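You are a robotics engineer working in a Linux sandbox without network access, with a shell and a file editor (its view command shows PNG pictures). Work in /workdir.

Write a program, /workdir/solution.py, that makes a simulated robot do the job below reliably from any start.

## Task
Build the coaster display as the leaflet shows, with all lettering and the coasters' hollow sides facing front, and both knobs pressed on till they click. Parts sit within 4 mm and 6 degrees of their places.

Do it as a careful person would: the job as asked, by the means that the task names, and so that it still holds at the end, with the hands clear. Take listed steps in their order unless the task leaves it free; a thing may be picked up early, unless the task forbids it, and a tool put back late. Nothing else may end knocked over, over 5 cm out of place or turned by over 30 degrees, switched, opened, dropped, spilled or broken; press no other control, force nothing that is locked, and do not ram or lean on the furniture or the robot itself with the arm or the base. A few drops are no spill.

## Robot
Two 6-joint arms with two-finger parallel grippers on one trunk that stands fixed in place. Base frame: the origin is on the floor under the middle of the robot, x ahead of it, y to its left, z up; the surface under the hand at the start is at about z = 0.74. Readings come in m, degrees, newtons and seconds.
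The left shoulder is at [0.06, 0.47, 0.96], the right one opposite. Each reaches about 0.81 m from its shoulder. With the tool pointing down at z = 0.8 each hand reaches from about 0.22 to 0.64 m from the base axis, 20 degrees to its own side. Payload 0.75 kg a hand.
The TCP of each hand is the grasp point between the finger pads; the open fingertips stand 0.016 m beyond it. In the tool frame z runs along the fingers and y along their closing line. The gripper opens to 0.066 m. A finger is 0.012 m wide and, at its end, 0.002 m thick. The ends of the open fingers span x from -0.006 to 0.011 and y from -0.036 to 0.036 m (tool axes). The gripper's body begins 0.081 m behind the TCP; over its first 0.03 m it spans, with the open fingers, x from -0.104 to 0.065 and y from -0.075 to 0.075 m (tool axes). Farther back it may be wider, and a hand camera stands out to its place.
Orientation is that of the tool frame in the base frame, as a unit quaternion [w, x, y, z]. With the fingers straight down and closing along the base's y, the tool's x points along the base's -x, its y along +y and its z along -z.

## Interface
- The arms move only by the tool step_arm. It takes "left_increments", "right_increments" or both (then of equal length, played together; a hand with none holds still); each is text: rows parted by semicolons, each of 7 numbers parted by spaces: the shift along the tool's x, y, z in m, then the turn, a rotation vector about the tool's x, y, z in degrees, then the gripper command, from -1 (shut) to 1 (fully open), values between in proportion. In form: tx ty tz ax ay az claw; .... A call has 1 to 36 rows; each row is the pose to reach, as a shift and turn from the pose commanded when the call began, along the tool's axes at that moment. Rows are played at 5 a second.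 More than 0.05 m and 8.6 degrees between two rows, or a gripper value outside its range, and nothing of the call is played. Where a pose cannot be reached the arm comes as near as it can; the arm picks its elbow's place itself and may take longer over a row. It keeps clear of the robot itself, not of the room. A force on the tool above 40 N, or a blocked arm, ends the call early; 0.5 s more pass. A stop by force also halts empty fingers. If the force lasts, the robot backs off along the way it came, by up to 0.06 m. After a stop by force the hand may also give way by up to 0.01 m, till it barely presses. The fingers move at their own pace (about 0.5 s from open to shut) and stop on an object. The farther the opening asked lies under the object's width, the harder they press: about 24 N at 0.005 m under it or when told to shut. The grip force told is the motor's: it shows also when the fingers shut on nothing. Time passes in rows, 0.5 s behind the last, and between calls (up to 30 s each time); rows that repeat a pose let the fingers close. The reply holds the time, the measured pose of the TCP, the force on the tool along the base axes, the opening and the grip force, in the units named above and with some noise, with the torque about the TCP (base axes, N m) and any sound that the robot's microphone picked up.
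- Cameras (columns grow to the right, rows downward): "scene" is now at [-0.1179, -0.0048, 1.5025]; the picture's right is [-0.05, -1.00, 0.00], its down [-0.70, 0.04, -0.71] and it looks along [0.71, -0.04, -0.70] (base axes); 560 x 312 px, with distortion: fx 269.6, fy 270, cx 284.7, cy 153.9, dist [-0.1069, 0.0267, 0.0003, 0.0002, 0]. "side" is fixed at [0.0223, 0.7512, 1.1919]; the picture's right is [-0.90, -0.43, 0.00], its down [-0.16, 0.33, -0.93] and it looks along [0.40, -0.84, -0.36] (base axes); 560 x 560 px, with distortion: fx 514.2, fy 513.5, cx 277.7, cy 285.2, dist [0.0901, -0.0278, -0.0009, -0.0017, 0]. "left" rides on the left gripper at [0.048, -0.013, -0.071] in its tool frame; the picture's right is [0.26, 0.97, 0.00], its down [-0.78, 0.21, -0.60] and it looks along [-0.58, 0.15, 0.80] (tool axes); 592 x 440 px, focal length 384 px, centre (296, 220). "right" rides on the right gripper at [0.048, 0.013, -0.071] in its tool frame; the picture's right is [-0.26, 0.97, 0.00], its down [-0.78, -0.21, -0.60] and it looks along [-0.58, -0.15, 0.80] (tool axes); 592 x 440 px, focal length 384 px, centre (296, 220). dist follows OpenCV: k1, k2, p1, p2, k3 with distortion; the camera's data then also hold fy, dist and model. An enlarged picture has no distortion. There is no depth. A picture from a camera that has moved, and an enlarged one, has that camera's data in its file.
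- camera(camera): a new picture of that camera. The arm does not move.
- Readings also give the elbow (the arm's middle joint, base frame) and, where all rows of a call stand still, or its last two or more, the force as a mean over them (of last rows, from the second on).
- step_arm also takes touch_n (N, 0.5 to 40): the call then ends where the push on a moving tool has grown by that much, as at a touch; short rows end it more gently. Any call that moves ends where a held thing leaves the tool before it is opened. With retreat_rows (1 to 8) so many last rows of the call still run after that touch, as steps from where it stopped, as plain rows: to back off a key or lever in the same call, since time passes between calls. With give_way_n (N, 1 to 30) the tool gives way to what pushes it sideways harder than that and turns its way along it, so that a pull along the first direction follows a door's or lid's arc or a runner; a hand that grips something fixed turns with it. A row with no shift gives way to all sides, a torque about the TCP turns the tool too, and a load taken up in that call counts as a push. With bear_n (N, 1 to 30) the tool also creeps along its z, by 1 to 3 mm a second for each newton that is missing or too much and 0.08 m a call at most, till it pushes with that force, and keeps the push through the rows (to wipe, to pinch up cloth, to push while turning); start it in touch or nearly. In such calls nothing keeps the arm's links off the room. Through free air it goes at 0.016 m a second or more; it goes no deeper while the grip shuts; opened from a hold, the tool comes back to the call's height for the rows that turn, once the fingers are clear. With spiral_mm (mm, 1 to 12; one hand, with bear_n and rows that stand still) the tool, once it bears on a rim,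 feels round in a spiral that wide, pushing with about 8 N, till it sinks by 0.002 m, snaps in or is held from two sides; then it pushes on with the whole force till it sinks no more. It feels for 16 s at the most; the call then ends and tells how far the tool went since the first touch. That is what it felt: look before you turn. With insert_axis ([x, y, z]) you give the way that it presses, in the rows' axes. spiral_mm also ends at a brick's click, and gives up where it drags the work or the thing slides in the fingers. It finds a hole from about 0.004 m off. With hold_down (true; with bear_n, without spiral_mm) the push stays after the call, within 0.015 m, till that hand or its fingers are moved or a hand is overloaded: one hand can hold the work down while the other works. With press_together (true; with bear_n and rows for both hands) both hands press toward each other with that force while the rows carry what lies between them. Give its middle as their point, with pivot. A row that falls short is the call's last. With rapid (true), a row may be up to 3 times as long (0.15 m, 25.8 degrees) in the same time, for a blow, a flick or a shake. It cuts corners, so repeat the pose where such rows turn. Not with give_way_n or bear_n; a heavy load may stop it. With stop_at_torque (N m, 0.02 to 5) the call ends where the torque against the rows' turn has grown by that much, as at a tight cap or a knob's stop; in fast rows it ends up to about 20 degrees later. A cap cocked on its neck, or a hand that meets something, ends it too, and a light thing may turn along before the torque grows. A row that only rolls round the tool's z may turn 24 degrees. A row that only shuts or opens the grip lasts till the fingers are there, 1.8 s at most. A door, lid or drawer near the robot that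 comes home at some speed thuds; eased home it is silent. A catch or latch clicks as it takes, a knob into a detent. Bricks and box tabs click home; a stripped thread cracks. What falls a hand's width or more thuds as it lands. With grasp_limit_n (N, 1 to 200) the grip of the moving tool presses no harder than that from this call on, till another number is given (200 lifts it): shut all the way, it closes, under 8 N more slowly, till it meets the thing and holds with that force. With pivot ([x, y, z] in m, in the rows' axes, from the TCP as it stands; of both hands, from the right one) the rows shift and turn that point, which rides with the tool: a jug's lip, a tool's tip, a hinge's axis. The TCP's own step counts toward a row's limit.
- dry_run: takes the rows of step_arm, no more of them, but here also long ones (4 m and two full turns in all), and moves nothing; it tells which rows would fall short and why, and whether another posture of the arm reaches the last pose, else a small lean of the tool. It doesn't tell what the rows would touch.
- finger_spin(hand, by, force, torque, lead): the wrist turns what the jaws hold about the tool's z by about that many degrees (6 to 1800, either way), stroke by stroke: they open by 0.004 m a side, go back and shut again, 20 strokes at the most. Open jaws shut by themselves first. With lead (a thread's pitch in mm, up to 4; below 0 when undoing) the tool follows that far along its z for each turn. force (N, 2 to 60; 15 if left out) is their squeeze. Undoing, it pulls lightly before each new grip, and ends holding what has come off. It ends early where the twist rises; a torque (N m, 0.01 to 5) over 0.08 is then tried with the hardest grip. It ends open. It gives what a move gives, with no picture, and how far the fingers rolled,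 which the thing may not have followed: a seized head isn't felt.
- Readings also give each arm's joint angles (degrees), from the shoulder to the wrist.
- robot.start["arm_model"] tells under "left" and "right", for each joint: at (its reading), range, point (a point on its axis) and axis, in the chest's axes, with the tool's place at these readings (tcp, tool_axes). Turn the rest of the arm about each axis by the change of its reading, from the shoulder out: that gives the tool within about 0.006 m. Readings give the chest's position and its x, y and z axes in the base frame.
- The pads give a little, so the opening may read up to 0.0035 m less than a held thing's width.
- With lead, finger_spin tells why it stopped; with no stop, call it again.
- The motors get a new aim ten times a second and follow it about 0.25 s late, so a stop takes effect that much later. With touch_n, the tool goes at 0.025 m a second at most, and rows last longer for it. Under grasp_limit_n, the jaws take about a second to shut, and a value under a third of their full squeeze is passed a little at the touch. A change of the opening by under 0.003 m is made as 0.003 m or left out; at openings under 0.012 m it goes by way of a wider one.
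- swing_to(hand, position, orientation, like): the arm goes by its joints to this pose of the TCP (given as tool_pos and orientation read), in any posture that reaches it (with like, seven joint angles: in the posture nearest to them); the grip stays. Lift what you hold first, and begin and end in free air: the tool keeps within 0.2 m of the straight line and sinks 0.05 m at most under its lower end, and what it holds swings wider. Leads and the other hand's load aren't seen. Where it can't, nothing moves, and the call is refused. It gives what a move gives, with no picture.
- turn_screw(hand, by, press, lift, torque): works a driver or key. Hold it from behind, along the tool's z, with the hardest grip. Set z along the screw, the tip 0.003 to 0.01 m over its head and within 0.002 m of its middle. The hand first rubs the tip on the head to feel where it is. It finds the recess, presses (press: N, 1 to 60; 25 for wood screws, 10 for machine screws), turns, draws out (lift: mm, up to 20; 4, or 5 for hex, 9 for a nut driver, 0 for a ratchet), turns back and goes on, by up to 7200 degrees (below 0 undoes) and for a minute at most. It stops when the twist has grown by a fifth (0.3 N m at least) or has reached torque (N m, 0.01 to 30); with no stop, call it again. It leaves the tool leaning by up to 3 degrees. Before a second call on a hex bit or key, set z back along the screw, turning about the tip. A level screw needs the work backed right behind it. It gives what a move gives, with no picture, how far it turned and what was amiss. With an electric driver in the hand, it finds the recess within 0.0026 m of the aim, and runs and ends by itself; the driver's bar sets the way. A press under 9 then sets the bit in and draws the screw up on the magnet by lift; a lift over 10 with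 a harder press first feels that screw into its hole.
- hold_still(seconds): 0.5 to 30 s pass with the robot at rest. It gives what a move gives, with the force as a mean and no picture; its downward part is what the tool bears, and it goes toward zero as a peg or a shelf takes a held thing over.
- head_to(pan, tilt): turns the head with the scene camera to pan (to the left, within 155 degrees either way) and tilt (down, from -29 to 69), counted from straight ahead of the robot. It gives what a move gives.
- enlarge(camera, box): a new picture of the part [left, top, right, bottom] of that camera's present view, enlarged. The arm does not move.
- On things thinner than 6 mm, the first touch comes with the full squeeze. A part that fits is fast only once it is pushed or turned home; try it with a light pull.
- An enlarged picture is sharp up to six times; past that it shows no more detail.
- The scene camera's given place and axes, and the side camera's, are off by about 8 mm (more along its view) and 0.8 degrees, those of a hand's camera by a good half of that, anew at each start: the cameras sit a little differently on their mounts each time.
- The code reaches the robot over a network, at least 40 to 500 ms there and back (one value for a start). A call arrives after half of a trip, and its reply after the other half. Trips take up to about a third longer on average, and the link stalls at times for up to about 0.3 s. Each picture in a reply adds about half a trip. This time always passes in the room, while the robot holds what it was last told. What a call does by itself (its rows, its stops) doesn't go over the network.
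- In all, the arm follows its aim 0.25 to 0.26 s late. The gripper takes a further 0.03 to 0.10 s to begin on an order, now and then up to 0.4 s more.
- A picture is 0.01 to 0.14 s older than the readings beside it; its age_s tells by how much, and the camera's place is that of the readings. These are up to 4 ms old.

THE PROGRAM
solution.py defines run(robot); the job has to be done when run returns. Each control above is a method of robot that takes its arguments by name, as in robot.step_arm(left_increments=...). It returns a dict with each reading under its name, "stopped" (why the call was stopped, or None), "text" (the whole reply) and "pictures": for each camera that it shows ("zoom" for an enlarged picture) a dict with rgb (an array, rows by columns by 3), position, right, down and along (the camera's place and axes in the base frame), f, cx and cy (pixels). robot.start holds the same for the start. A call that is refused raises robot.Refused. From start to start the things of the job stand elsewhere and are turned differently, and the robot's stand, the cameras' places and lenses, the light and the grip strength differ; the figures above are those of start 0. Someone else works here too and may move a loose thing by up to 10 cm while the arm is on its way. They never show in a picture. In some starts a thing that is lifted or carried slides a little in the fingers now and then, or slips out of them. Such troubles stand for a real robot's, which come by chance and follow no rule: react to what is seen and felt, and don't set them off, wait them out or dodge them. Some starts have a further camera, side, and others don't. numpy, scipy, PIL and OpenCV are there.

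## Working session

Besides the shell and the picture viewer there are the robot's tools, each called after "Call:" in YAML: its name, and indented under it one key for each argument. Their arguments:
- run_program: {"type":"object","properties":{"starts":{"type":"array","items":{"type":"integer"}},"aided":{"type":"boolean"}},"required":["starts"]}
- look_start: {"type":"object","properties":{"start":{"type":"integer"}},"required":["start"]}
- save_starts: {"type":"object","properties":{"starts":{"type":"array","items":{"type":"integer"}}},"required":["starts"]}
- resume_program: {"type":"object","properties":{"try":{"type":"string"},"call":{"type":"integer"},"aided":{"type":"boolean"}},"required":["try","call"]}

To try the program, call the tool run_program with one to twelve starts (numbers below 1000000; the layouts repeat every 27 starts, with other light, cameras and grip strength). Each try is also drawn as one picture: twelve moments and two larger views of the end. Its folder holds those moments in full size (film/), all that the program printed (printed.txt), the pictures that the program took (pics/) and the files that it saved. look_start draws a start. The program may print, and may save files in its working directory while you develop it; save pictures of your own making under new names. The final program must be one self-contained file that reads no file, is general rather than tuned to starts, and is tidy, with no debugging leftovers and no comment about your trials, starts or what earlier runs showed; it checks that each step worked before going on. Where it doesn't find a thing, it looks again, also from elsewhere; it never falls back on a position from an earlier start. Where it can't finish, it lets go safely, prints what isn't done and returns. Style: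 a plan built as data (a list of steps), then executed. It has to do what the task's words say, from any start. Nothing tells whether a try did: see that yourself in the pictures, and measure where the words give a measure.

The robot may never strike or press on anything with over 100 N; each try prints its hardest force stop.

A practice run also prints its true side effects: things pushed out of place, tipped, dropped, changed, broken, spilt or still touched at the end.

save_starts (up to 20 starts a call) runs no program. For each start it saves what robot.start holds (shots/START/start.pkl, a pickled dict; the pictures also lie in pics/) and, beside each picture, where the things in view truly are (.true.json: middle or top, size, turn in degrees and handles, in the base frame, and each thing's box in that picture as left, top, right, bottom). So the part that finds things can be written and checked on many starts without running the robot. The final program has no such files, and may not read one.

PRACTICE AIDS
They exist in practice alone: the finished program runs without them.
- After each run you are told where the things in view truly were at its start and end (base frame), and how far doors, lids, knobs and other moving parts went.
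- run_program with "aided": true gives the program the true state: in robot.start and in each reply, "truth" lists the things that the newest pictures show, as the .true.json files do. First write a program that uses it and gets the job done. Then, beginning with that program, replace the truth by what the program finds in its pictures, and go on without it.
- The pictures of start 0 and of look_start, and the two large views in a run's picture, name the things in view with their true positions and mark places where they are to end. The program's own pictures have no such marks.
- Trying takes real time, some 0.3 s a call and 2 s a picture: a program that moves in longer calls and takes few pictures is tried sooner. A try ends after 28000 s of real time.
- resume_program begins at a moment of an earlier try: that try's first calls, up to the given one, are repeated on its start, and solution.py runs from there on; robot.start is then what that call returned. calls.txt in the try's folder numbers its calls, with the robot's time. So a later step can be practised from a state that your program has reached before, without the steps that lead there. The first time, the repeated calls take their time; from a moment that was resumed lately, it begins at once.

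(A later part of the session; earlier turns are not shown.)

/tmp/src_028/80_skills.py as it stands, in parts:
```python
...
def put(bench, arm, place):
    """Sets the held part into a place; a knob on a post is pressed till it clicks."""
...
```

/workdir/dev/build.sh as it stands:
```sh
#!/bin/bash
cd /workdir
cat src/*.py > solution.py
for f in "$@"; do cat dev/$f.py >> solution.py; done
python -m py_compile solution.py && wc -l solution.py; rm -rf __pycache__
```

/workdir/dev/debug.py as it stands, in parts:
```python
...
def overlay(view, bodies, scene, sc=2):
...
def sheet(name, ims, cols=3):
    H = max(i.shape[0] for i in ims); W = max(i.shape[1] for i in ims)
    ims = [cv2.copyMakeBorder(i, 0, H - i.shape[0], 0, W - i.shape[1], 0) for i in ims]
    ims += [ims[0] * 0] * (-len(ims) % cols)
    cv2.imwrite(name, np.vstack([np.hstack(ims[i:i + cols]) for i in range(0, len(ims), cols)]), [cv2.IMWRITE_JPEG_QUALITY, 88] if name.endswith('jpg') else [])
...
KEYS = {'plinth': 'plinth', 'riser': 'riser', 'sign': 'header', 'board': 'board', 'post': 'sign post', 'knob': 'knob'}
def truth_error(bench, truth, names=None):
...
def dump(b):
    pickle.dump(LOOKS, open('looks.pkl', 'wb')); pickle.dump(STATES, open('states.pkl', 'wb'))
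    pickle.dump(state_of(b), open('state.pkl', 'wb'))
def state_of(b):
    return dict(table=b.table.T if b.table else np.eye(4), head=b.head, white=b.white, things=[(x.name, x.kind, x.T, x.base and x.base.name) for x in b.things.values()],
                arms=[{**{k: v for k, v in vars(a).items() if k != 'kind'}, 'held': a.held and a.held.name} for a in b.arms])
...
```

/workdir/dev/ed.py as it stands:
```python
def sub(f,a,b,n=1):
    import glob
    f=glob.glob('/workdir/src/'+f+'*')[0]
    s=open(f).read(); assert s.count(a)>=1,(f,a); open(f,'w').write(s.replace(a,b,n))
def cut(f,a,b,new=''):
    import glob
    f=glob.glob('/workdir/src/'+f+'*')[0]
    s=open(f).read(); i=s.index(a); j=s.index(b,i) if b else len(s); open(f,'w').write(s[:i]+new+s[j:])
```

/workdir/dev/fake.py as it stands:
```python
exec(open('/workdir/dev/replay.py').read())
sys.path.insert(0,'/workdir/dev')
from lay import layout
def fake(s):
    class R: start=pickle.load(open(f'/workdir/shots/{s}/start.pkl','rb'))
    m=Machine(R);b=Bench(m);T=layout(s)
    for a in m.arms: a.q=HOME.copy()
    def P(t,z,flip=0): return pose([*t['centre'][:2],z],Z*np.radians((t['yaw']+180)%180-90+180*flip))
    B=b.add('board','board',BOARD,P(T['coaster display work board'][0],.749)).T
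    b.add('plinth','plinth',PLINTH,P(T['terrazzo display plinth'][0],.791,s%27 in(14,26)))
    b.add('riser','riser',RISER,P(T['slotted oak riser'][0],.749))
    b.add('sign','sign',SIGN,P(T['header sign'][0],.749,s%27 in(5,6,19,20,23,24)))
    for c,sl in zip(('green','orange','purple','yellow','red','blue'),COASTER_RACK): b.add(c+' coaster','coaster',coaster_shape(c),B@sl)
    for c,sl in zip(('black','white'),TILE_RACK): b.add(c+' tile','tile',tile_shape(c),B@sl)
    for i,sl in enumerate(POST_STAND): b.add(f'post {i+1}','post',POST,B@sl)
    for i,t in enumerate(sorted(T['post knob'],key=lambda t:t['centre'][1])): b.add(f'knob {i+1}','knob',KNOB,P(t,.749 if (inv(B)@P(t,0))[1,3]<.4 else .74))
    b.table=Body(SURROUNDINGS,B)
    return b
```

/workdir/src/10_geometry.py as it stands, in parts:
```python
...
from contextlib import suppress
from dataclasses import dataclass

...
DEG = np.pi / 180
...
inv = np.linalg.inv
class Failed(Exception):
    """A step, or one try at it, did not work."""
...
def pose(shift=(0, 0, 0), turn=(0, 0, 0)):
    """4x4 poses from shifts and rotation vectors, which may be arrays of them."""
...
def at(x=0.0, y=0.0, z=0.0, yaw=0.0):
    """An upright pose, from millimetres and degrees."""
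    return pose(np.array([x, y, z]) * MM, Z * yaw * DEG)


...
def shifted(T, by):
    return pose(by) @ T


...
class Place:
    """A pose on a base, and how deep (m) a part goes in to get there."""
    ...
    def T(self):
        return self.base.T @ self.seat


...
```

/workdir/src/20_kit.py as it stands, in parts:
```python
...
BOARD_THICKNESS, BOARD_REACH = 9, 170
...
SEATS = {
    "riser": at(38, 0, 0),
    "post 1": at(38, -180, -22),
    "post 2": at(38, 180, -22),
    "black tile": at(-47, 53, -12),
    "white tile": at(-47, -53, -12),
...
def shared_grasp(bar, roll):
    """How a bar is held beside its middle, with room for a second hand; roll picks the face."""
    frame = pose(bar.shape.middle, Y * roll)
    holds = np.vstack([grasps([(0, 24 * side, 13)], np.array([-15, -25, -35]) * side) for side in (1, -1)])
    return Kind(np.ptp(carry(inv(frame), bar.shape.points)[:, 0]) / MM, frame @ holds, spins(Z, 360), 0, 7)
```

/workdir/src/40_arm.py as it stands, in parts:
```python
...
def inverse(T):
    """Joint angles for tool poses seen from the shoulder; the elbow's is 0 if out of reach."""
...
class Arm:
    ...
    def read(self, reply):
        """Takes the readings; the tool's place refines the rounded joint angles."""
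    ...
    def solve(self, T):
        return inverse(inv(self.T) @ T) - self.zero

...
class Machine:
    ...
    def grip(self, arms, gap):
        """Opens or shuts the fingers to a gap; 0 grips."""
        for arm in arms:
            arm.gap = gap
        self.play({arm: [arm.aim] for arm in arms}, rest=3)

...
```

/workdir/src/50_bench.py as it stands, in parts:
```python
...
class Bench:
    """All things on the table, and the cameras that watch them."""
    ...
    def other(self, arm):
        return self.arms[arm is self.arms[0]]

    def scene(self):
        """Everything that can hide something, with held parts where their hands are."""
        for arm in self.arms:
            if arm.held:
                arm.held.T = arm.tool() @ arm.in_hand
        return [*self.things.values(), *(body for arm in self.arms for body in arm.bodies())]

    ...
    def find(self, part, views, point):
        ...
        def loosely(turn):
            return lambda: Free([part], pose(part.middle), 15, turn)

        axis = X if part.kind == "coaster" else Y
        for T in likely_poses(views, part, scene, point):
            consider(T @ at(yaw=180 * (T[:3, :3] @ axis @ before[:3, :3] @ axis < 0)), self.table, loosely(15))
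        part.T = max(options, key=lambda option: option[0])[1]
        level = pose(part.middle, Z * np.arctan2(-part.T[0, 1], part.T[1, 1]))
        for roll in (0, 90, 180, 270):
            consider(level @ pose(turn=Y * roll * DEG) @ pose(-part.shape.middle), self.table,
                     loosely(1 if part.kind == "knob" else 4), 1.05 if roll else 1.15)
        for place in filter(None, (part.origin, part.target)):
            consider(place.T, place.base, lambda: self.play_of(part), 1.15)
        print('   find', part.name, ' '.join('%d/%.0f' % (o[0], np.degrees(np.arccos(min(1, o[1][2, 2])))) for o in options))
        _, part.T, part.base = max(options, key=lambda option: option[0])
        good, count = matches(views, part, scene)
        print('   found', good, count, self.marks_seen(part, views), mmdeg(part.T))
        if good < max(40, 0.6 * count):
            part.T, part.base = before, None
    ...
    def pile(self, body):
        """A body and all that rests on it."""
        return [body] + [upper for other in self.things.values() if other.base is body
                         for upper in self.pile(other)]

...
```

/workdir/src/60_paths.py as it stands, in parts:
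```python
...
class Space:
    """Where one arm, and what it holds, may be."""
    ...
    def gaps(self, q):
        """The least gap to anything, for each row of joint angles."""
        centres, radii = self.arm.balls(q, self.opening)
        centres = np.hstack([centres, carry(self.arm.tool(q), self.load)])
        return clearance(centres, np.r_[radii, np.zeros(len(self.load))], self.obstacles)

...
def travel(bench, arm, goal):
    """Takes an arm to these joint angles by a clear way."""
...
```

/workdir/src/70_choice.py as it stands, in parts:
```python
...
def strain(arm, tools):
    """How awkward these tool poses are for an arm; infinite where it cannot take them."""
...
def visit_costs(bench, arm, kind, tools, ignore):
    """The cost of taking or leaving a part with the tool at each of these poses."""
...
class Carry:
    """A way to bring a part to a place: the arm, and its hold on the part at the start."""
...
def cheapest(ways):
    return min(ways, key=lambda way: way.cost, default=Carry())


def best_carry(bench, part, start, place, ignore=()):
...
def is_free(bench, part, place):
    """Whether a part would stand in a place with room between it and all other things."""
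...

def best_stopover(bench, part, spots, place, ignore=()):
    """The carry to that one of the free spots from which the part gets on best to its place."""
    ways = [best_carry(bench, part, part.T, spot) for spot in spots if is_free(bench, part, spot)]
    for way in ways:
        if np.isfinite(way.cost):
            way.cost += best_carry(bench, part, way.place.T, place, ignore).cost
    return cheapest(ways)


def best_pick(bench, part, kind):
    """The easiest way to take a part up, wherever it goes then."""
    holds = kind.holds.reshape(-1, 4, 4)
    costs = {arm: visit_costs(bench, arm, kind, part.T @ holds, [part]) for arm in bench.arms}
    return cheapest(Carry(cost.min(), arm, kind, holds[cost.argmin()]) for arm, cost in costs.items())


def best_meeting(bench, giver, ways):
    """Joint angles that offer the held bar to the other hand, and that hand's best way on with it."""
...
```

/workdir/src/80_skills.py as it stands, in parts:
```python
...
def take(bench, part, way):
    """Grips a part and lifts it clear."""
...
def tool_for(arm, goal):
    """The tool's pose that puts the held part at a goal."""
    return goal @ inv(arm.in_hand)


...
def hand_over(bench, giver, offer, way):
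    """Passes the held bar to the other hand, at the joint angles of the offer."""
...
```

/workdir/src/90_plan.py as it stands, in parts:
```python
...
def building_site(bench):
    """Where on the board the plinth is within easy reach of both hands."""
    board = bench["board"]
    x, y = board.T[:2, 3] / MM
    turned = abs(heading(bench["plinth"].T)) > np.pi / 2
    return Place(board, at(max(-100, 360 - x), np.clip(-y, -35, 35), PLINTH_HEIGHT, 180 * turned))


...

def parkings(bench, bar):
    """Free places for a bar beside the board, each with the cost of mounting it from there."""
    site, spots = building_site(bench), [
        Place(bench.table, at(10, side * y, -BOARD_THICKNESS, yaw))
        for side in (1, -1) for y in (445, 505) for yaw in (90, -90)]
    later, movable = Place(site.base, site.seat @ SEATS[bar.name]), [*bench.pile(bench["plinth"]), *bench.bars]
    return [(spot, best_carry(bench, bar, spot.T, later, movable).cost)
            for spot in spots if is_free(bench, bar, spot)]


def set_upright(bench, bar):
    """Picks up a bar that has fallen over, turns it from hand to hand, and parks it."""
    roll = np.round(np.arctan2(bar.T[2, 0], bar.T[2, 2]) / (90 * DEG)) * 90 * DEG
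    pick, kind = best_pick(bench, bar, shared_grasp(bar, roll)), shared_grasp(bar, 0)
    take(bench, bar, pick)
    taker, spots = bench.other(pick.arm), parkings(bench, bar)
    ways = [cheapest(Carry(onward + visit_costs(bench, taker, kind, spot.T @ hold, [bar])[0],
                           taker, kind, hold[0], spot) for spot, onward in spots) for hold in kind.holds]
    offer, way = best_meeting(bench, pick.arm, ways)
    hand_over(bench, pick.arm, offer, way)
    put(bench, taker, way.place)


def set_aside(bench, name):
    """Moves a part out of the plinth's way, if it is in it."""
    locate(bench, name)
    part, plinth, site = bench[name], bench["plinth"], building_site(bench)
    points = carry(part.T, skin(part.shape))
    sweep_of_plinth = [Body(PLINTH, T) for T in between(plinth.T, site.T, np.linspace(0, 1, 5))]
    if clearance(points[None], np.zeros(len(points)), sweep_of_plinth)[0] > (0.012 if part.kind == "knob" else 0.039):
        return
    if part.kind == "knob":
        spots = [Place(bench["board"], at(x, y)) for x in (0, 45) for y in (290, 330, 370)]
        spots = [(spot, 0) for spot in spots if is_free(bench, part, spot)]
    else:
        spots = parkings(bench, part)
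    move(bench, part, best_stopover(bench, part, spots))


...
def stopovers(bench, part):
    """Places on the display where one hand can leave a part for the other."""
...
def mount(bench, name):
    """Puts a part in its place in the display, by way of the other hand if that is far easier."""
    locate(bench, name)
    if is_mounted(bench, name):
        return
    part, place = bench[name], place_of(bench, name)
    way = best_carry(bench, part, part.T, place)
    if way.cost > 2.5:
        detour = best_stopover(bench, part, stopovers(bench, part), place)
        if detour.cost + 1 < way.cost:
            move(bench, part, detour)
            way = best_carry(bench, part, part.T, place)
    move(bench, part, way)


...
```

```bash
cd /workdir; cat > /tmp/e2.py <<'EOF'
exec(open('/workdir/dev/ed.py').read())
cut('70', 'def best_stopover(', 'def best_pick(', '''def onward_costs(bench, part, spots, place, ignore=()):
    """The spots that are free, each with the cost of bringing the part on from there to a place."""
    return [(spot, best_carry(bench, part, spot.T, place, ignore).cost)
            for spot in spots if is_free(bench, part, spot)]


def best_stopover(bench, part, spots):
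    """The carry to that one of the spots for which it and the way on cost least together."""
    ways = [(best_carry(bench, part, part.T, spot), onward) for spot, onward in spots if onward < np.inf]
    return cheapest(replace(way, cost=way.cost + onward) for way, onward in ways)


''')
sub('10', 'from dataclasses import dataclass', 'from dataclasses import dataclass, replace')
cut('90', 'def parkings(', 'def set_aside(', '''def parkings(bench, bar):
    """Free places for a bar beside the board, each with the cost of mounting it from there."""
    site = building_site(bench)
    spots = [Place(bench.table, at(10, side * y, -BOARD_THICKNESS, yaw))
             for side in (1, -1) for y in (445, 505) for yaw in (90, -90)]
    return onward_costs(bench, bar, spots, Place(site.base, site.seat @ SEATS[bar.name]),
                        [*bench.pile(bench["plinth"]), bench["riser"], bench["sign"]])


def set_upright(bench, bar):
    """Picks up a bar that has fallen over, turns it from hand to hand, and parks it."""
    roll = np.round(np.arctan2(bar.T[2, 0], bar.T[2, 2]) / (90 * DEG)) * 90 * DEG
    pick, kind = best_pick(bench, bar, shared_grasp(bar, roll)), shared_grasp(bar, 0)
    taker, spots = bench.other(pick.arm), parkings(bench, bar)
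    ways = [cheapest(Carry(onward + visit_costs(bench, taker, kind, spot.T @ hold, [bar])[0],
                           taker, kind, hold[0], spot) for spot, onward in spots) for hold in kind.holds]
    if cheapest(ways).cost == np.inf:
        raise Failed(f"there is no room to stand the {bar.name} up")
    take(bench, bar, pick)
    offer, way = best_meeting(bench, pick.arm, ways)
    hand_over(bench, pick.arm, offer, way)
    put(bench, taker, way.place)


''')
sub('90', 'best_stopover(bench, part, stopovers(bench, part), place)', 'best_stopover(bench, part, onward_costs(bench, part, stopovers(bench, part), place))')
sub('50', '''loosely(1 if part.kind == "knob" else 4), 1.05 if roll else 1.15)''', '''loosely(0.3 if part.kind == "knob" else 4), 1.05 if roll else 1.2)''')
EOF
python /tmp/e2.py; cat dev/feas.py | head -60; cat dev/collect.py dev/finds.py
```

```text
exec(open('/workdir/dev/fake.py').read())
from multiprocessing import Pool
real=print
def one(s):
    global move,slide_plinth,print,locate
    out=[]; print=lambda *a:None
    b=fake(s); locate=lambda *a:None
    def move(bench,part,way):
        if not np.isfinite(way.cost): out.append('!!'+part.name); return
        if way.cost>2 or way.place.base.kind in('board','') or part.kind=='knob': out.append('%s %s %.1f'%(part.name.replace(' ','')[:5],way.arm.side[0],way.cost))
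        part.T,part.base=way.place.T,way.place.base
    def slide_plinth(bench,goal,lifted=False):
        for arm in bench.arms:
            try:
                h,hold=best_handle(bench,arm,goal,HANDLES); out.append('%s%d'%('pin' if h is HANDLES[0] else 'WALL',round(np.degrees(np.arccos(-hold[2,2])))))
            except Failed: out.append('!!plinth')
        bench['plinth'].T=goal
    for action,*names in PLAN[3:-1]:
        if action is mount and b[names[0]].kind != "knob":
            source = np.mean([b[name].T[1, 3] for name in names])
            names.sort(key=lambda name: -abs(place_of(b, name).T[1, 3] - source))
        for a in [[n] for n in names] or [[]]: action(b,*a)
    return '%d: '%s+', '.join(out)
with Pool(8) as p:
    for l in p.imap(one,[int(a) for a in sys.argv[1:]] or range(27)): real(l)
exec(open('/workdir/dev/replay.py').read())
import os
run_=sys.argv[1]; R=Replay(run_); R.truth=[]
class RR:
    Refused=Replay.Refused; start=R.start
    @property
    def log(s): return R.log[:R.i]
    @property
    def truth(s): return []
    def __getattr__(s,n): return getattr(R,n)
exec(open('/workdir/dev/t4.py').read().split('_run = run')[0])
os.chdir('/tmp'); robot=RR(); inject(robot,['sign', 'riser', 'post 1', 'knob 2']); inner=Bench.find; N=[0]
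real=print; print=lambda *a:None
def f(self,part,views,point):
    N[0]+=1
    tr=[t for j in range(R.i-8,R.i) for t in R.log[j][2].get('truth',[])]
    pl=[p and (p.base.name,p.seat,p.sink) for p in (part.origin,part.target)]
    qs=[inverse(inv(a.T)@v.T@inv(a.mount))-a.zero for v in views[:3] for a in [self.arms[int(point[1]<0)]]]
    pickle.dump(dict(state=state_of(self),name=part.name,views=[dict(rgb=v.rgb,f=v.focal,cx=v.centre[0]+.5,cy=v.centre[1]+.5,T=v.T,white=v.white) for v in views],point=point,places=pl,truth=tr,qs=qs),open('/workdir/dev/finds/%s_%02d.pkl'%(run_,N[0]),'wb'))
    return inner(self,part,views,point)
Bench.find=f
try: execute(Bench(Machine(robot)))
except Exception as e: real('END',repr(e),R.i,len(R.log))
real(N)
exec(open('/workdir/dev/replay.py').read())
def load_find(f):
    d=pickle.load(open(f,'rb'))
    class R: start=pickle.load(open('/workdir/shots/2/start.pkl','rb'))
    b=Bench(Machine(R)); restore(b,d['state']); b.table.name=''
    part=b[d['name']]; part.origin,part.target=[p and Place(b.things.get(p[0],b.table),p[1],p[2]) for p in d['places']]
    views=[View(v,v['T'],v['white']) for v in d['views']]; arm=b.arms[int(d['point'][1]<0)]
    for v,q in zip(views,d['qs']):
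        for finger in arm.bodies(q)[:2]: v.blot(part.shape.paint[0],finger.points)
    return b,part,views,d
if __name__=='__main__':
  ims=[]
  for f in sorted(sum((glob.glob('/workdir/dev/finds/*%s*.pkl'%a) for a in sys.argv[1:]),[])):
    b,part,views,d=load_find(f); t0=time.time(); print(f.split('/')[-1])
    ok=b.find(part,views,d['point']); VERBOSE=1; b.marks_seen(part,views); VERBOSE=0
    print('  =>',ok,part.middle,'tilt %.0f'%np.degrees(np.arccos(part.T[2,2])),{(*t['centre'],t['yaw'],t['tilt']) for t in d['truth'] if KEYS[part.kind] in t['name']},'%.0f s'%(time.time()-t0))
    ims+=[cv2.resize(overlay(v,[part],b.scene(),1),(500,350)) for v in views]
  sheet('/workdir/dev/a.png',ims,4)
```

```bash
cd /workdir; cat > dev/t4.py <<'EOF'
# own test drops: lets a part fall once, to exercise the recovery
def inject(robot):
    rng = np.random.default_rng(int(abs(robot.start['left_tool_pos'][1]) * 1e4)); old_put, old_find = put, Bench.find
    todo = {n: rng.choice(['here', 'there']) for n in DROPS}
    def my_put(bench, arm, place):
        part = arm.held
        if part.name not in todo or (part.kind in ('post', 'knob') and place.base.kind not in ('plinth', 'post')): return old_put(bench, arm, place)
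        mode = todo.pop(part.name)
        for _ in range(400):
            if mode == 'here':
                T = shifted(part.T, rng.uniform([-.012, -.012, 0], [.012, .012, .04]) * (.4 if part.kind == 'post' else 1)) @ pose(turn=rng.uniform(-8, 8, 3) * DEG)
            elif part.kind in ('riser', 'sign'):
                spots = [s for s, _ in parkings(bench, part)]
                T = shifted(spots[rng.integers(len(spots))].T, Z * rng.uniform(.05, .2)) @ pose(turn=[0, rng.uniform(-50, 50) * DEG, rng.uniform(-15, 15) * DEG])
            else:
                T = bench['board'].T @ at(rng.uniform(20, 90), rng.uniform(-150, 150), rng.uniform(40, 90), rng.uniform(-180, 180)) @ pose(turn=X * rng.uniform(20, 60) * DEG)
            q = arm.solve(tool_for(arm, T))
            if strain(arm, tool_for(arm, T)) < 3 and Space(bench, arm).gaps(q[None])[0] > (.005 if mode == 'here' else .03): break
        else: q = arm.q
        travel(bench, arm, q)
        bench.machine.grip([arm], .066); bench.machine.grip([arm], 0)
        raise Failed('TEST drop of %s %s' % (part.name, mode))
    def my_find(self, part, views, point):
        N[0] += 1; key = KEYS.get(part.kind); truth = self.machine.robot.truth or []
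        a = self.arms[int(point[1] < 0)]
        pickle.dump(dict(state=state_of(self), name=part.name, views=[dict(rgb=v.rgb, f=v.focal, cx=v.centre[0] + .5, cy=v.centre[1] + .5, T=v.T, white=v.white) for v in views], point=point,
            places=[p and (p.base.name, p.seat, p.sink) for p in (part.origin, part.target)], truth=truth, qs=[inverse(inv(a.T) @ v.T @ inv(a.mount)) - a.zero for v in views[:-1]]), open('find%02d.pkl' % N[0], 'wb'))
        r = old_find(self, part, views, point)
        print('   truth', N[0], truth_error(self, truth, [part.name]), [(t['centre'], t['yaw'], t['tilt']) for t in truth if key in t['name']])
        sheet('find%02d.jpg' % N[0], [overlay(v, [part], self.scene(), 1) for v in views], 3)
        return r
    N = [0]; globals()['put'] = my_put; Bench.find = my_find
DROPS = ['sign', 'riser', 'post 1', 'knob 2']
_run = run
def run(robot):
    inject(robot)
    _run(robot)
EOF
dev/build.sh debug t3 t4; timeout 550 python dev/feas.py 2>&1 | tail -30
```

```text
2295 solution.py
0: riser r 0.1, sign l 0.2, pin30, pin40, knob1 l 4.4, knob1 r 2.7, knob2 l 0.8
1: riser r 0.1, sign l 0.2, pin40, pin40, knob1 l 4.4, knob1 r 2.7, knob2 l 0.8
2: riser r 0.1, sign l 0.2, pin30, pin40, knob1 l 4.4, knob1 r 2.7, knob2 l 0.8
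3: riser l 0.1, sign r 0.2, pin40, pin50, knob1 l 4.4, knob1 r 2.7, knob2 l 0.8
4: riser l 0.4, sign l 1.3, WALL25, WALL20, post1 l 2.1, knob1 l 3.4, knob1 r 1.7, knob2 l 0.8
5: riser r 0.1, sign l 0.2, pin30, pin40, knob1 l 4.4, knob1 r 2.7, knob2 l 0.8
6: riser l 0.1, sign l 0.2, pin30, WALL30, knob1 l 2.7, knob2 l 0.8
7: riser r 0.1, sign l 0.2, pin30, pin40, knob1 l 4.4, knob1 r 2.7, knob2 l 0.8
8: riser l 2.2, sign r 0.2, WALL15, pin40, knob1 l 4.5, knob1 r 2.8, knob2 l 0.8
9: riser r 0.1, sign l 0.3, pin40, pin20, knob1 l 4.3, knob1 r 2.6, knob2 l 0.8
10: riser r 0.1, sign l 0.7, WALL35, pin40, knob1 l 3.4, knob1 r 0.9, knob2 l 0.8
11: riser r 2.5, sign l 0.2, pin40, pin30, knob1 l 4.4, knob1 r 2.7, knob2 l 0.8
12: riser l 0.1, sign r 0.2, pin30, pin40, knob1 l 4.4, knob1 r 2.7, knob2 l 0.8
13: riser r 0.1, sign l 0.2, knob1 l 1.5, pin40, pin40, knob1 l 4.4, knob1 r 2.7, knob2 l 0.8
14: riser r 0.1, sign r 0.1, pin40, pin20, knob1 l 1.0, knob1 r 0.1, knob2 l 0.8
15: riser r 0.1, sign l 0.2, pin30, pin30, knob1 l 4.4, knob1 r 2.7, knob2 l 0.8
16: riser r 0.1, sign r 0.3, WALL35, pin40, knob1 l 3.9, knob1 r 2.2, knob2 l 0.8
17: riser r 0.1, sign l 0.3, WALL25, pin40, knob1 l 4.0, knob1 r 2.3, knob2 l 0.8
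18: riser l 0.1, sign r 0.4, pin30, WALL25, knob1 l 4.4, knob2 l 0.8
19: riser r 0.1, sign l 0.2, knob1 l 1.5, pin40, pin40, knob1 l 4.4, knob1 r 2.7, knob2 l 0.8
20: riser l 0.1, sign r 0.2, pin30, pin40, knob1 l 4.4, knob1 r 2.7, knob2 l 0.8
21: riser r 0.1, sign l 0.2, knob1 l 1.5, WALL15, WALL20, knob1 l 4.4, knob1 r 2.7, knob2 l 0.8
22: riser r 0.1, sign r 0.6, knob1 l 1.5, WALL35, pin40, knob1 l 4.0, knob1 r 2.3, knob2 l 0.8
23: riser r 0.1, sign l 0.2, pin40, pin30, knob1 l 4.4, knob1 r 2.7, knob2 l 0.8
24: riser r 0.2, sign l 2.2, knob1 l 1.5, WALL35, WALL15, post1 l 2.5, knob1 l 3.5, knob1 r 1.8, knob2 l 0.8
25: riser l 0.6, sign r 0.2, pin30, pin40, knob1 l 4.4, knob1 r 2.7, knob2 l 0.8
26: riser r 0.3, sign r 0.2, pin40, pin30, white l 2.5, knob1 l 1.1, knob1 r 0.0, knob2 l 0.8
```

Call:
run_program:
  starts: [83,110,111,122,134,143]
  aided: true

```text
start 83: the program ran to its end; ended at 503 s after 275 calls; force stops 0; side effects: none; picture: runs/029_start83/film.png
truly, at the start (base frame, m): terrazzo display plinth middle [0.501, 0.001, 0.777], turned -89.0 degrees; slotted oak riser middle [0.376, -0.001, 0.771], turned -89.0 degrees; purple display coaster middle [0.394, -0.321, 0.8], turned -89.0 degrees; blue display coaster middle [0.556, -0.302, 0.8], turned -89.0 degrees; green display coaster middle [0.286, -0.323, 0.8], turned -89.0 degrees; yellow display coaster middle [0.448, -0.304, 0.8], turned -89.0 degrees; orange display coaster middle [0.34, -0.306, 0.8], turned -89.0 degrees; red display coaster middle [0.502, -0.319, 0.8], turned -89.0 degrees; sign post middle [0.525, 0.342, 0.852], turned -89.0 degrees; sign post middle [0.526, 0.272, 0.852], turned -89.0 degrees; header sign middle [0.296, -0.002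, 0.769], turned -89.0 degrees; black price tile middle [0.346, 0.303, 0.774], turned -89.0 degrees; white price tile middle [0.286, 0.302, 0.774], turned -89.0 degrees; post knob middle [0.435, 0.34, 0.762], turned -89.0 degrees; post knob middle [0.418, 0.241, 0.762], turned -166.0 degrees; coaster display work board middle [0.416, 0.0, 0.753], turned -89.0 degrees
truly, at the end (base frame, m): terrazzo display plinth middle [0.501, 0.001, 0.777], turned -89.0 degrees; slotted oak riser middle [0.417, 0.443, 0.763], turned -179.0 degrees; purple display coaster middle [0.394, -0.321, 0.8], turned -89.0 degrees; blue display coaster middle [0.556, -0.302, 0.8], turned -89.0 degrees; green display coaster middle [0.286, -0.323, 0.8], turned -89.0 degrees; yellow display coaster middle [0.448, -0.304, 0.8], turned -89.0 degrees; orange display coaster middle [0.34, -0.306, 0.8], turned -89.0 degrees; red display coaster middle [0.502, -0.319, 0.8], turned -89.0 degrees; sign post middle [0.525, 0.342, 0.852], turned -89.0 degrees; sign post middle [0.526, 0.272, 0.852], turned -89.0 degrees; header sign middle [0.424, -0.488, 0.76], turned -12.0 degrees; black price tile middle [0.346, 0.303, 0.774], turned -89.0 degrees; white price tile middle [0.286, 0.302, 0.774], turned -89.0 degrees; post knob middle [0.435, 0.34, 0.762], turned -89.0 degrees; post knob middle [0.418, 0.241, 0.762], turned -166.0 degrees
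Trouble: TEST drop of riser here. 95 | Trouble: TEST drop of sign there. 186 | Trouble: the move was stopped: stopped in row 36 (right hand): the arm was blocked (forear | Trouble: the move was stopped: stopped in row 36 (right hand): the arm was blocked (forear | Trouble: the move was stopped: stopped in row 11 (right hand): the arm was blocked (forear | UNDONE set_aside ('sign', 'knob 1', 'knob 2')

start 110: the program ran to its end; ended at 824 s after 501 calls; force stops 0; side effects: none; picture: runs/029_start110/film.png
truly, at the start (base frame, m): terrazzo display plinth middle [0.501, 0.001, 0.777], turned -89.0 degrees; slotted oak riser middle [0.376, -0.001, 0.771], turned -89.0 degrees; purple display coaster middle [0.394, -0.321, 0.8], turned -89.0 degrees; blue display coaster middle [0.556, -0.302, 0.8], turned -89.0 degrees; green display coaster middle [0.286, -0.323, 0.8], turned -89.0 degrees; yellow display coaster middle [0.448, -0.304, 0.8], turned -89.0 degrees; orange display coaster middle [0.34, -0.306, 0.8], turned -89.0 degrees; red display coaster middle [0.502, -0.319, 0.8], turned -89.0 degrees; sign post middle [0.525, 0.341, 0.852], turned -89.0 degrees; sign post middle [0.526, 0.271, 0.852], turned -89.0 degrees; header sign middle [0.296, -0.002, 0.769], turned -89.0 degrees; black price tile middle [0.346, 0.303, 0.774], turned -89.0 degrees; white price tile middle [0.286, 0.302, 0.774], turned -89.0 degrees; post knob middle [0.435, 0.34, 0.762], turned -89.0 degrees; post knob middle [0.418, 0.241, 0.762], turned -166.0 degrees; coaster display work board middle [0.416, -0.001, 0.753], turned -89.0 degrees
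truly, at the end (base frame, m): terrazzo display plinth middle [0.375, 0.001, 0.777], turned -87.0 degrees; slotted oak riser middle [0.412, 0.002, 0.813], turned -88.0 degrees; purple display coaster middle [0.393, -0.321, 0.8], turned -89.0 degrees; blue display coaster middle [0.555, -0.302, 0.8], turned -89.0 degrees; green display coaster middle [0.285, -0.323, 0.8], turned -89.0 degrees; yellow display coaster middle [0.447, -0.304, 0.8], turned -89.0 degrees; orange display coaster middle [0.339, -0.306, 0.8], turned -89.0 degrees; red display coaster middle [0.501, -0.319, 0.8], turned -89.0 degrees; sign post middle [0.524, 0.341, 0.852], turned -89.0 degrees; sign post middle [0.633, 0.272, 0.76], turned -88.0 degrees; header sign middle [0.433, -0.505, 0.76], turned 1.0 degrees; black price tile middle [0.345, 0.303, 0.774], turned -89.0 degrees; white price tile middle [0.285, 0.302, 0.774], turned -89.0 degrees; post knob middle [0.434, 0.34, 0.762], turned -89.0 degrees; post knob middle [0.417, 0.241, 0.762], turned -166.0 degrees
Trouble: TEST drop of riser here. 93 | Trouble: TEST drop of sign here. 185 | Trouble: the move was stopped: stopped in row 13 (right hand): the arm was blocked (hand o | Trouble: TEST drop of post 1 here. 427 | Trouble: no hand can move the post 1. 457 | Trouble: no hand can move the post 1. 472 | Trouble: no hand can move the post 1. 487 | UNDONE mount ('post 1', 'post 2')

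start 111: the program ran to its end; ended at 319 s after 181 calls; force stops 0; side effects: none; picture: runs/029_start111/film.png
truly, at the start (base frame, m): terrazzo display plinth middle [0.546, 0.003, 0.777], turned -89.0 degrees; slotted oak riser middle [0.421, 0.001, 0.771], turned -89.0 degrees; purple display coaster middle [0.44, -0.319, 0.8], turned -89.0 degrees; blue display coaster middle [0.601, -0.3, 0.8], turned -89.0 degrees; green display coaster middle [0.332, -0.321, 0.8], turned -89.0 degrees; yellow display coaster middle [0.493, -0.302, 0.8], turned -89.0 degrees; orange display coaster middle [0.385, -0.304, 0.8], turned -89.0 degrees; red display coaster middle [0.548, -0.317, 0.8], turned -89.0 degrees; sign post middle [0.57, 0.344, 0.852], turned -89.0 degrees; sign post middle [0.571, 0.274, 0.852], turned -89.0 degrees; header sign middle [0.341, -0.001, 0.769], turned -89.0 degrees; black price tile middle [0.39, 0.305, 0.774], turned -89.0 degrees; white price tile middle [0.33, 0.304, 0.774], turned -89.0 degrees; post knob middle [0.481, 0.317, 0.762], turned 106.0 degrees; post knob middle [0.481, 0.272, 0.762], turned -89.0 degrees; coaster display work board middle [0.461, 0.002, 0.753], turned -89.0 degrees
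truly, at the end (base frame, m): terrazzo display plinth middle [0.546, 0.003, 0.777], turned -89.0 degrees; slotted oak riser middle [0.479, -0.447, 0.766], turned -9.0 degrees; purple display coaster middle [0.44, -0.319, 0.8], turned -89.0 degrees; blue display coaster middle [0.601, -0.3, 0.8], turned -89.0 degrees; green display coaster middle [0.332, -0.321, 0.8], turned -89.0 degrees; yellow display coaster middle [0.493, -0.302, 0.8], turned -89.0 degrees; orange display coaster middle [0.385, -0.304, 0.8], turned -89.0 degrees; red display coaster middle [0.548, -0.317, 0.8], turned -89.0 degrees; sign post middle [0.57, 0.344, 0.852], turned -89.0 degrees; sign post middle [0.571, 0.274, 0.852], turned -89.0 degrees; header sign middle [0.341, -0.001, 0.769], turned -89.0 degrees; black price tile middle [0.39, 0.305, 0.774], turned -89.0 degrees; white price tile middle [0.33, 0.304, 0.774], turned -89.0 degrees; post knob middle [0.481, 0.317, 0.762], turned 106.0 degrees; post knob middle [0.481, 0.272, 0.762], turned -89.0 degrees
Trouble: TEST drop of riser there. 95 | Trouble: the move was stopped: stopped in row 3 (right hand): the arm was blocked (forearm | Trouble: the move was stopped: stopped in row 3 (right hand): the arm was blocked (forearm | Trouble: the move was stopped: stopped in row 2 (right hand): the arm was blocked (forearm | UNDONE set_aside ('riser', 'sign', 'knob 1', 'knob 2')

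start 122: the program ran to its end; ended at 543 s after 281 calls; force stops 3, the hardest at 40 N; side effects: none; picture: runs/029_start122/film.png
truly, at the start (base frame, m): terrazzo display plinth middle [0.541, -0.011, 0.777], turned 83.0 degrees; slotted oak riser middle [0.421, -0.041, 0.771], turned -91.0 degrees; purple display coaster middle [0.43, -0.361, 0.8], turned -91.0 degrees; blue display coaster middle [0.592, -0.347, 0.8], turned -91.0 degrees; green display coaster middle [0.322, -0.359, 0.8], turned -91.0 degrees; yellow display coaster middle [0.484, -0.345, 0.8], turned -91.0 degrees; orange display coaster middle [0.376, -0.344, 0.8], turned -91.0 degrees; red display coaster middle [0.538, -0.362, 0.8], turned -91.0 degrees; sign post middle [0.58, 0.297, 0.852], turned -91.0 degrees; sign post middle [0.579, 0.227, 0.852], turned -91.0 degrees; header sign middle [0.365, -0.04, 0.769], turned -95.0 degrees; black price tile middle [0.4, 0.265, 0.774], turned -91.0 degrees; white price tile middle [0.34, 0.265, 0.774], turned -91.0 degrees; post knob middle [0.475, 0.313, 0.762], turned 6.0 degrees; post knob middle [0.489, 0.229, 0.762], turned -91.0 degrees; coaster display work board middle [0.461, -0.041, 0.753], turned -91.0 degrees
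truly, at the end (base frame, m): terrazzo display plinth middle [0.541, -0.011, 0.777], turned 83.0 degrees; slotted oak riser middle [0.466, -0.486, 0.763], turned -1.0 degrees; purple display coaster middle [0.43, -0.361, 0.8], turned -91.0 degrees; blue display coaster middle [0.592, -0.347, 0.8], turned -91.0 degrees; green display coaster middle [0.322, -0.359, 0.8], turned -91.0 degrees; yellow display coaster middle [0.484, -0.345, 0.8], turned -91.0 degrees; orange display coaster middle [0.376, -0.344, 0.8], turned -91.0 degrees; red display coaster middle [0.538, -0.362, 0.8], turned -91.0 degrees; sign post middle [0.58, 0.297, 0.852], turned -91.0 degrees; sign post middle [0.579, 0.227, 0.852], turned -91.0 degrees; header sign middle [0.463, -0.529, 0.75], turned 180.0 degrees; black price tile middle [0.4, 0.265, 0.774], turned -91.0 degrees; white price tile middle [0.34, 0.265, 0.774], turned -91.0 degrees; post knob middle [0.475, 0.313, 0.762], turned 6.0 degrees; post knob middle [0.489, 0.229, 0.762], turned -91.0 degrees
Trouble: TEST drop of riser here. 95 | Trouble: TEST drop of sign there. 186 | Trouble: the move was stopped: stopped in row 3 (right hand): the force on the tool passed | Trouble: the move was stopped: stopped in row 3 (right hand): the force on the tool passed | Trouble: the move was stopped: stopped in row 3 (right hand): the force on the tool passed | UNDONE set_aside ('sign', 'knob 1', 'knob 2')

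start 134: the program ran to its end; ended at 1844 s after 1189 calls; force stops 0; side effects: none; picture: runs/029_start134/film.png
truly, at the start (base frame, m): terrazzo display plinth middle [0.574, -0.045, 0.777], turned 88.0 degrees; slotted oak riser middle [0.462, -0.131, 0.771], turned 93.0 degrees; purple display coaster middle [0.488, -0.376, 0.8], turned -89.0 degrees; blue display coaster middle [0.65, -0.356, 0.8], turned -89.0 degrees; green display coaster middle [0.38, -0.378, 0.8], turned -89.0 degrees; yellow display coaster middle [0.542, -0.358, 0.8], turned -89.0 degrees; orange display coaster middle [0.434, -0.361, 0.8], turned -89.0 degrees; red display coaster middle [0.596, -0.373, 0.8], turned -89.0 degrees; sign post middle [0.613, 0.288, 0.852], turned -89.0 degrees; sign post middle [0.615, 0.218, 0.852], turned -89.0 degrees; header sign middle [0.387, -0.058, 0.769], turned -89.0 degrees; black price tile middle [0.434, 0.248, 0.774], turned -89.0 degrees; white price tile middle [0.374, 0.247, 0.774], turned -89.0 degrees; post knob middle [0.531, 0.333, 0.762], turned 139.0 degrees; post knob middle [0.533, 0.226, 0.762], turned -35.0 degrees; coaster display work board middle [0.507, -0.055, 0.753], turned -89.0 degrees
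truly, at the end (base frame, m): terrazzo display plinth middle [0.413, -0.025, 0.777], turned 93.0 degrees; slotted oak riser middle [0.376, -0.027, 0.813], turned 93.0 degrees; purple display coaster middle [0.382, -0.136, 0.868], turned 93.0 degrees; blue display coaster middle [0.376, -0.03, 0.868], turned 93.0 degrees; green display coaster middle [0.37, 0.081, 0.868], turned 93.0 degrees; yellow display coaster middle [0.431, -0.133, 0.823], turned 93.0 degrees; orange display coaster middle [0.425, -0.025, 0.823], turned 93.0 degrees; red display coaster middle [0.419, 0.084, 0.823], turned 94.0 degrees; sign post middle [0.365, 0.152, 0.871], turned -107.0 degrees; sign post middle [0.387, -0.207, 0.871], turned -35.0 degrees; header sign middle [0.376, -0.028, 0.943], turned 93.0 degrees; black price tile middle [0.464, -0.075, 0.8], turned 94.0 degrees; white price tile middle [0.457, 0.03, 0.8], turned 94.0 degrees; post knob middle [0.365, 0.152, 0.977], turned -36.0 degrees; post knob middle [0.387, -0.207, 0.977], turned -23.0 degrees
Trouble: TEST drop of riser here. 95 | Trouble: TEST drop of sign here. 185 | Trouble: TEST drop of post 1 there. 392 | Trouble: the post 1 is not where it was. 426 | Trouble: TEST drop of knob 2 there. 1113 | BUILT

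start 143: the program ran to its end; ended at 2260 s after 1189 calls; force stops 0; side effects: none; picture: runs/029_start143/film.png
truly, at the start (base frame, m): terrazzo display plinth middle [0.553, -0.011, 0.777], turned -91.0 degrees; slotted oak riser middle [0.393, 0.047, 0.771], turned -91.0 degrees; purple display coaster middle [0.433, -0.328, 0.8], turned -91.0 degrees; blue display coaster middle [0.595, -0.316, 0.8], turned -91.0 degrees; green display coaster middle [0.325, -0.326, 0.8], turned -91.0 degrees; yellow display coaster middle [0.487, -0.314, 0.8], turned -91.0 degrees; orange display coaster middle [0.379, -0.311, 0.8], turned -91.0 degrees; red display coaster middle [0.541, -0.331, 0.8], turned -91.0 degrees; sign post middle [0.591, 0.328, 0.852], turned -91.0 degrees; sign post middle [0.59, 0.258, 0.852], turned -91.0 degrees; header sign middle [0.348, -0.006, 0.769], turned -91.0 degrees; black price tile middle [0.411, 0.298, 0.774], turned -91.0 degrees; white price tile middle [0.351, 0.299, 0.774], turned -91.0 degrees; post knob middle [0.522, 0.375, 0.762], turned 97.0 degrees; post knob middle [0.516, 0.258, 0.762], turned -80.0 degrees; coaster display work board middle [0.468, -0.009, 0.753], turned -91.0 degrees
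truly, at the end (base frame, m): terrazzo display plinth middle [0.374, 0.004, 0.777], turned -89.0 degrees; slotted oak riser middle [0.411, 0.005, 0.813], turned 91.0 degrees; purple display coaster middle [0.41, 0.109, 0.868], turned -90.0 degrees; blue display coaster middle [0.411, 0.004, 0.868], turned -89.0 degrees; green display coaster middle [0.412, -0.099, 0.868], turned -90.0 degrees; yellow display coaster middle [0.361, 0.111, 0.823], turned -89.0 degrees; orange display coaster middle [0.362, 0.002, 0.823], turned -89.0 degrees; red display coaster middle [0.363, -0.099, 0.823], turned -89.0 degrees; sign post middle [0.409, 0.185, 0.871], turned -110.0 degrees; sign post middle [0.413, -0.175, 0.871], turned 41.0 degrees; header sign middle [0.411, 0.005, 0.943], turned -89.0 degrees; black price tile middle [0.326, 0.056, 0.8], turned -90.0 degrees; white price tile middle [0.327, -0.049, 0.8], turned -89.0 degrees; post knob middle [0.53, 0.046, 0.762], turned 140.0 degrees; post knob middle [0.413, -0.175, 0.977], turned -128.0 degrees
Trouble: TEST drop of riser there. 96 | Trouble: TEST drop of sign here. 148 | Trouble: TEST drop of post 1 there. 359 | Trouble: TEST drop of knob 2 there. 989 | Trouble: no hand can move the knob 2. 1015 | Trouble: the move was stopped: stopped in row 5 (right hand): the arm was blocked; the com | Trouble: the move was stopped: stopped in row 6 (right hand): the arm was blocked; the com | UNDONE mount ('knob 2',)
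```

```bash
cd /workdir/runs; for s in 83 111 122; do echo "== $s"; grep -v "^   look\|^   [-0-9]\|^   entry\|^   seen\|^   follow" 029_start$s/log.txt | tail -n 16 | cut -c1-260; done
```

```text
== 83
  grip 0.0397 [-0.35 -0.87 -0.67  0.09 -0.11  0.29]
Trouble: TEST drop of riser here. 95
   find riser 819/0 195/35 271/158 123/59 381/82 432/70 262/145 381/82 261/110 377/98 819/0 220/65 951/0 407/82 689/179 403/98 917/0
   found 943.2811 958 3.2354313231921026 [381.06 -22.93 749.37   0.08  -0.43  -7.29]
   truth 1 no board [([0.37, -0.01, 0.771], -96.0, 0)]
riser left 0.06 124
  grip 0.0397 [ 1.88 -0.55 -1.47  0.16  0.41 -0.1 ]
  left 0.9954011 [ 0.39 -0.53 -0.   -0.    0.    0.22]
sign right 0.21 164
  grip 0.0195 [ 0.66  1.53 -0.32 -0.3   0.25 -0.04]
Trouble: TEST drop of sign there. 186
Trouble: the move was stopped: stopped in row 36 (right hand): the arm was blocked (forearm on something outside); the commanded pose is now the measured one. 209
Trouble: the move was stopped: stopped in row 36 (right hand): the arm was blocked (forearm on something outside); the commanded pose is now the measured one. 232
Trouble: the move was stopped: stopped in row 11 (right hand): the arm was blocked (forearm on something outside); the commanded pose is now the measured one. 258
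UNDONE set_aside ('sign', 'knob 1', 'knob 2')
 cpu 98.450997532
== 111
  survey {'board': 0.81, 'purple coaster': 0.98, 'blue coaster': 0.98, 'green coaster': 1.0, 'yellow coaster': 0.99, 'orange coaster': 0.83, 'red coaster': 0.99, 'black tile': 1.0, 'white tile': 0.99, 'post 1': 0.89, 'post 2': 0.91, 'riser': 1.0, 'sign': 1.0, 
riser right 0.10 73
  grip 0.0395 [-0.12 -0.71  0.1   0.11 -0.12  0.11]
Trouble: TEST drop of riser there. 95
Trouble: the move was stopped: stopped in row 3 (right hand): the arm was blocked (forearm on something outside); the commanded pose is now the measured one. 118
Trouble: the move was stopped: stopped in row 3 (right hand): the arm was blocked (forearm on something outside); the commanded pose is now the measured one. 141
Trouble: the move was stopped: stopped in row 2 (right hand): the arm was blocked (forearm on something outside); the commanded pose is now the measured one. 164
UNDONE set_aside ('riser', 'sign', 'knob 1', 'knob 2')
 cpu 75.503675226
== 122
  grip 0.0395 [ 0.79  0.35 -0.05  0.01  0.24  0.1 ]
Trouble: TEST drop of riser here. 95
   find riser 343/149 348/114 828/0 280/82 344/149 258/31 343/149 344/149 437/66 437/66 828/0 348/114 960/0 299/82 697/180 303/98 929/0
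   found 956.72156 981 3.4749534794383905 [421.05 -61.38 748.98  -0.06  -0.32  -8.71]
   truth 1 no board [([0.425, -0.051, 0.771], -99.0, 0)]
riser right 0.11 124
  grip 0.0395 [ 0.89  0.22 -0.27 -0.05  0.15  0.08]
  left 1.0 [-0.77 -0.78 -0.   -0.    0.   -0.07]
sign right 0.22 165
  grip 0.0198 [ 0.23  0.45  0.73 -0.02  0.03 -0.13]
Trouble: TEST drop of sign there. 186
Trouble: the move was stopped: stopped in row 3 (right hand): the force on the tool passed its limit at 40 N (the readings are from after the stop); the commanded pose is now the measured one. 212
Trouble: the move was stopped: stopped in row 3 (right hand): the force on the tool passed its limit at 40 N (the readings are from after the stop); the commanded pose is now the measured one. 238
Trouble: the move was stopped: stopped in row 3 (right hand): the force on the tool passed its limit at 40 N (the readings are from after the stop); the commanded pose is now the measured one. 264
UNDONE set_aside ('sign', 'knob 1', 'knob 2')
 cpu 99.421319138
```

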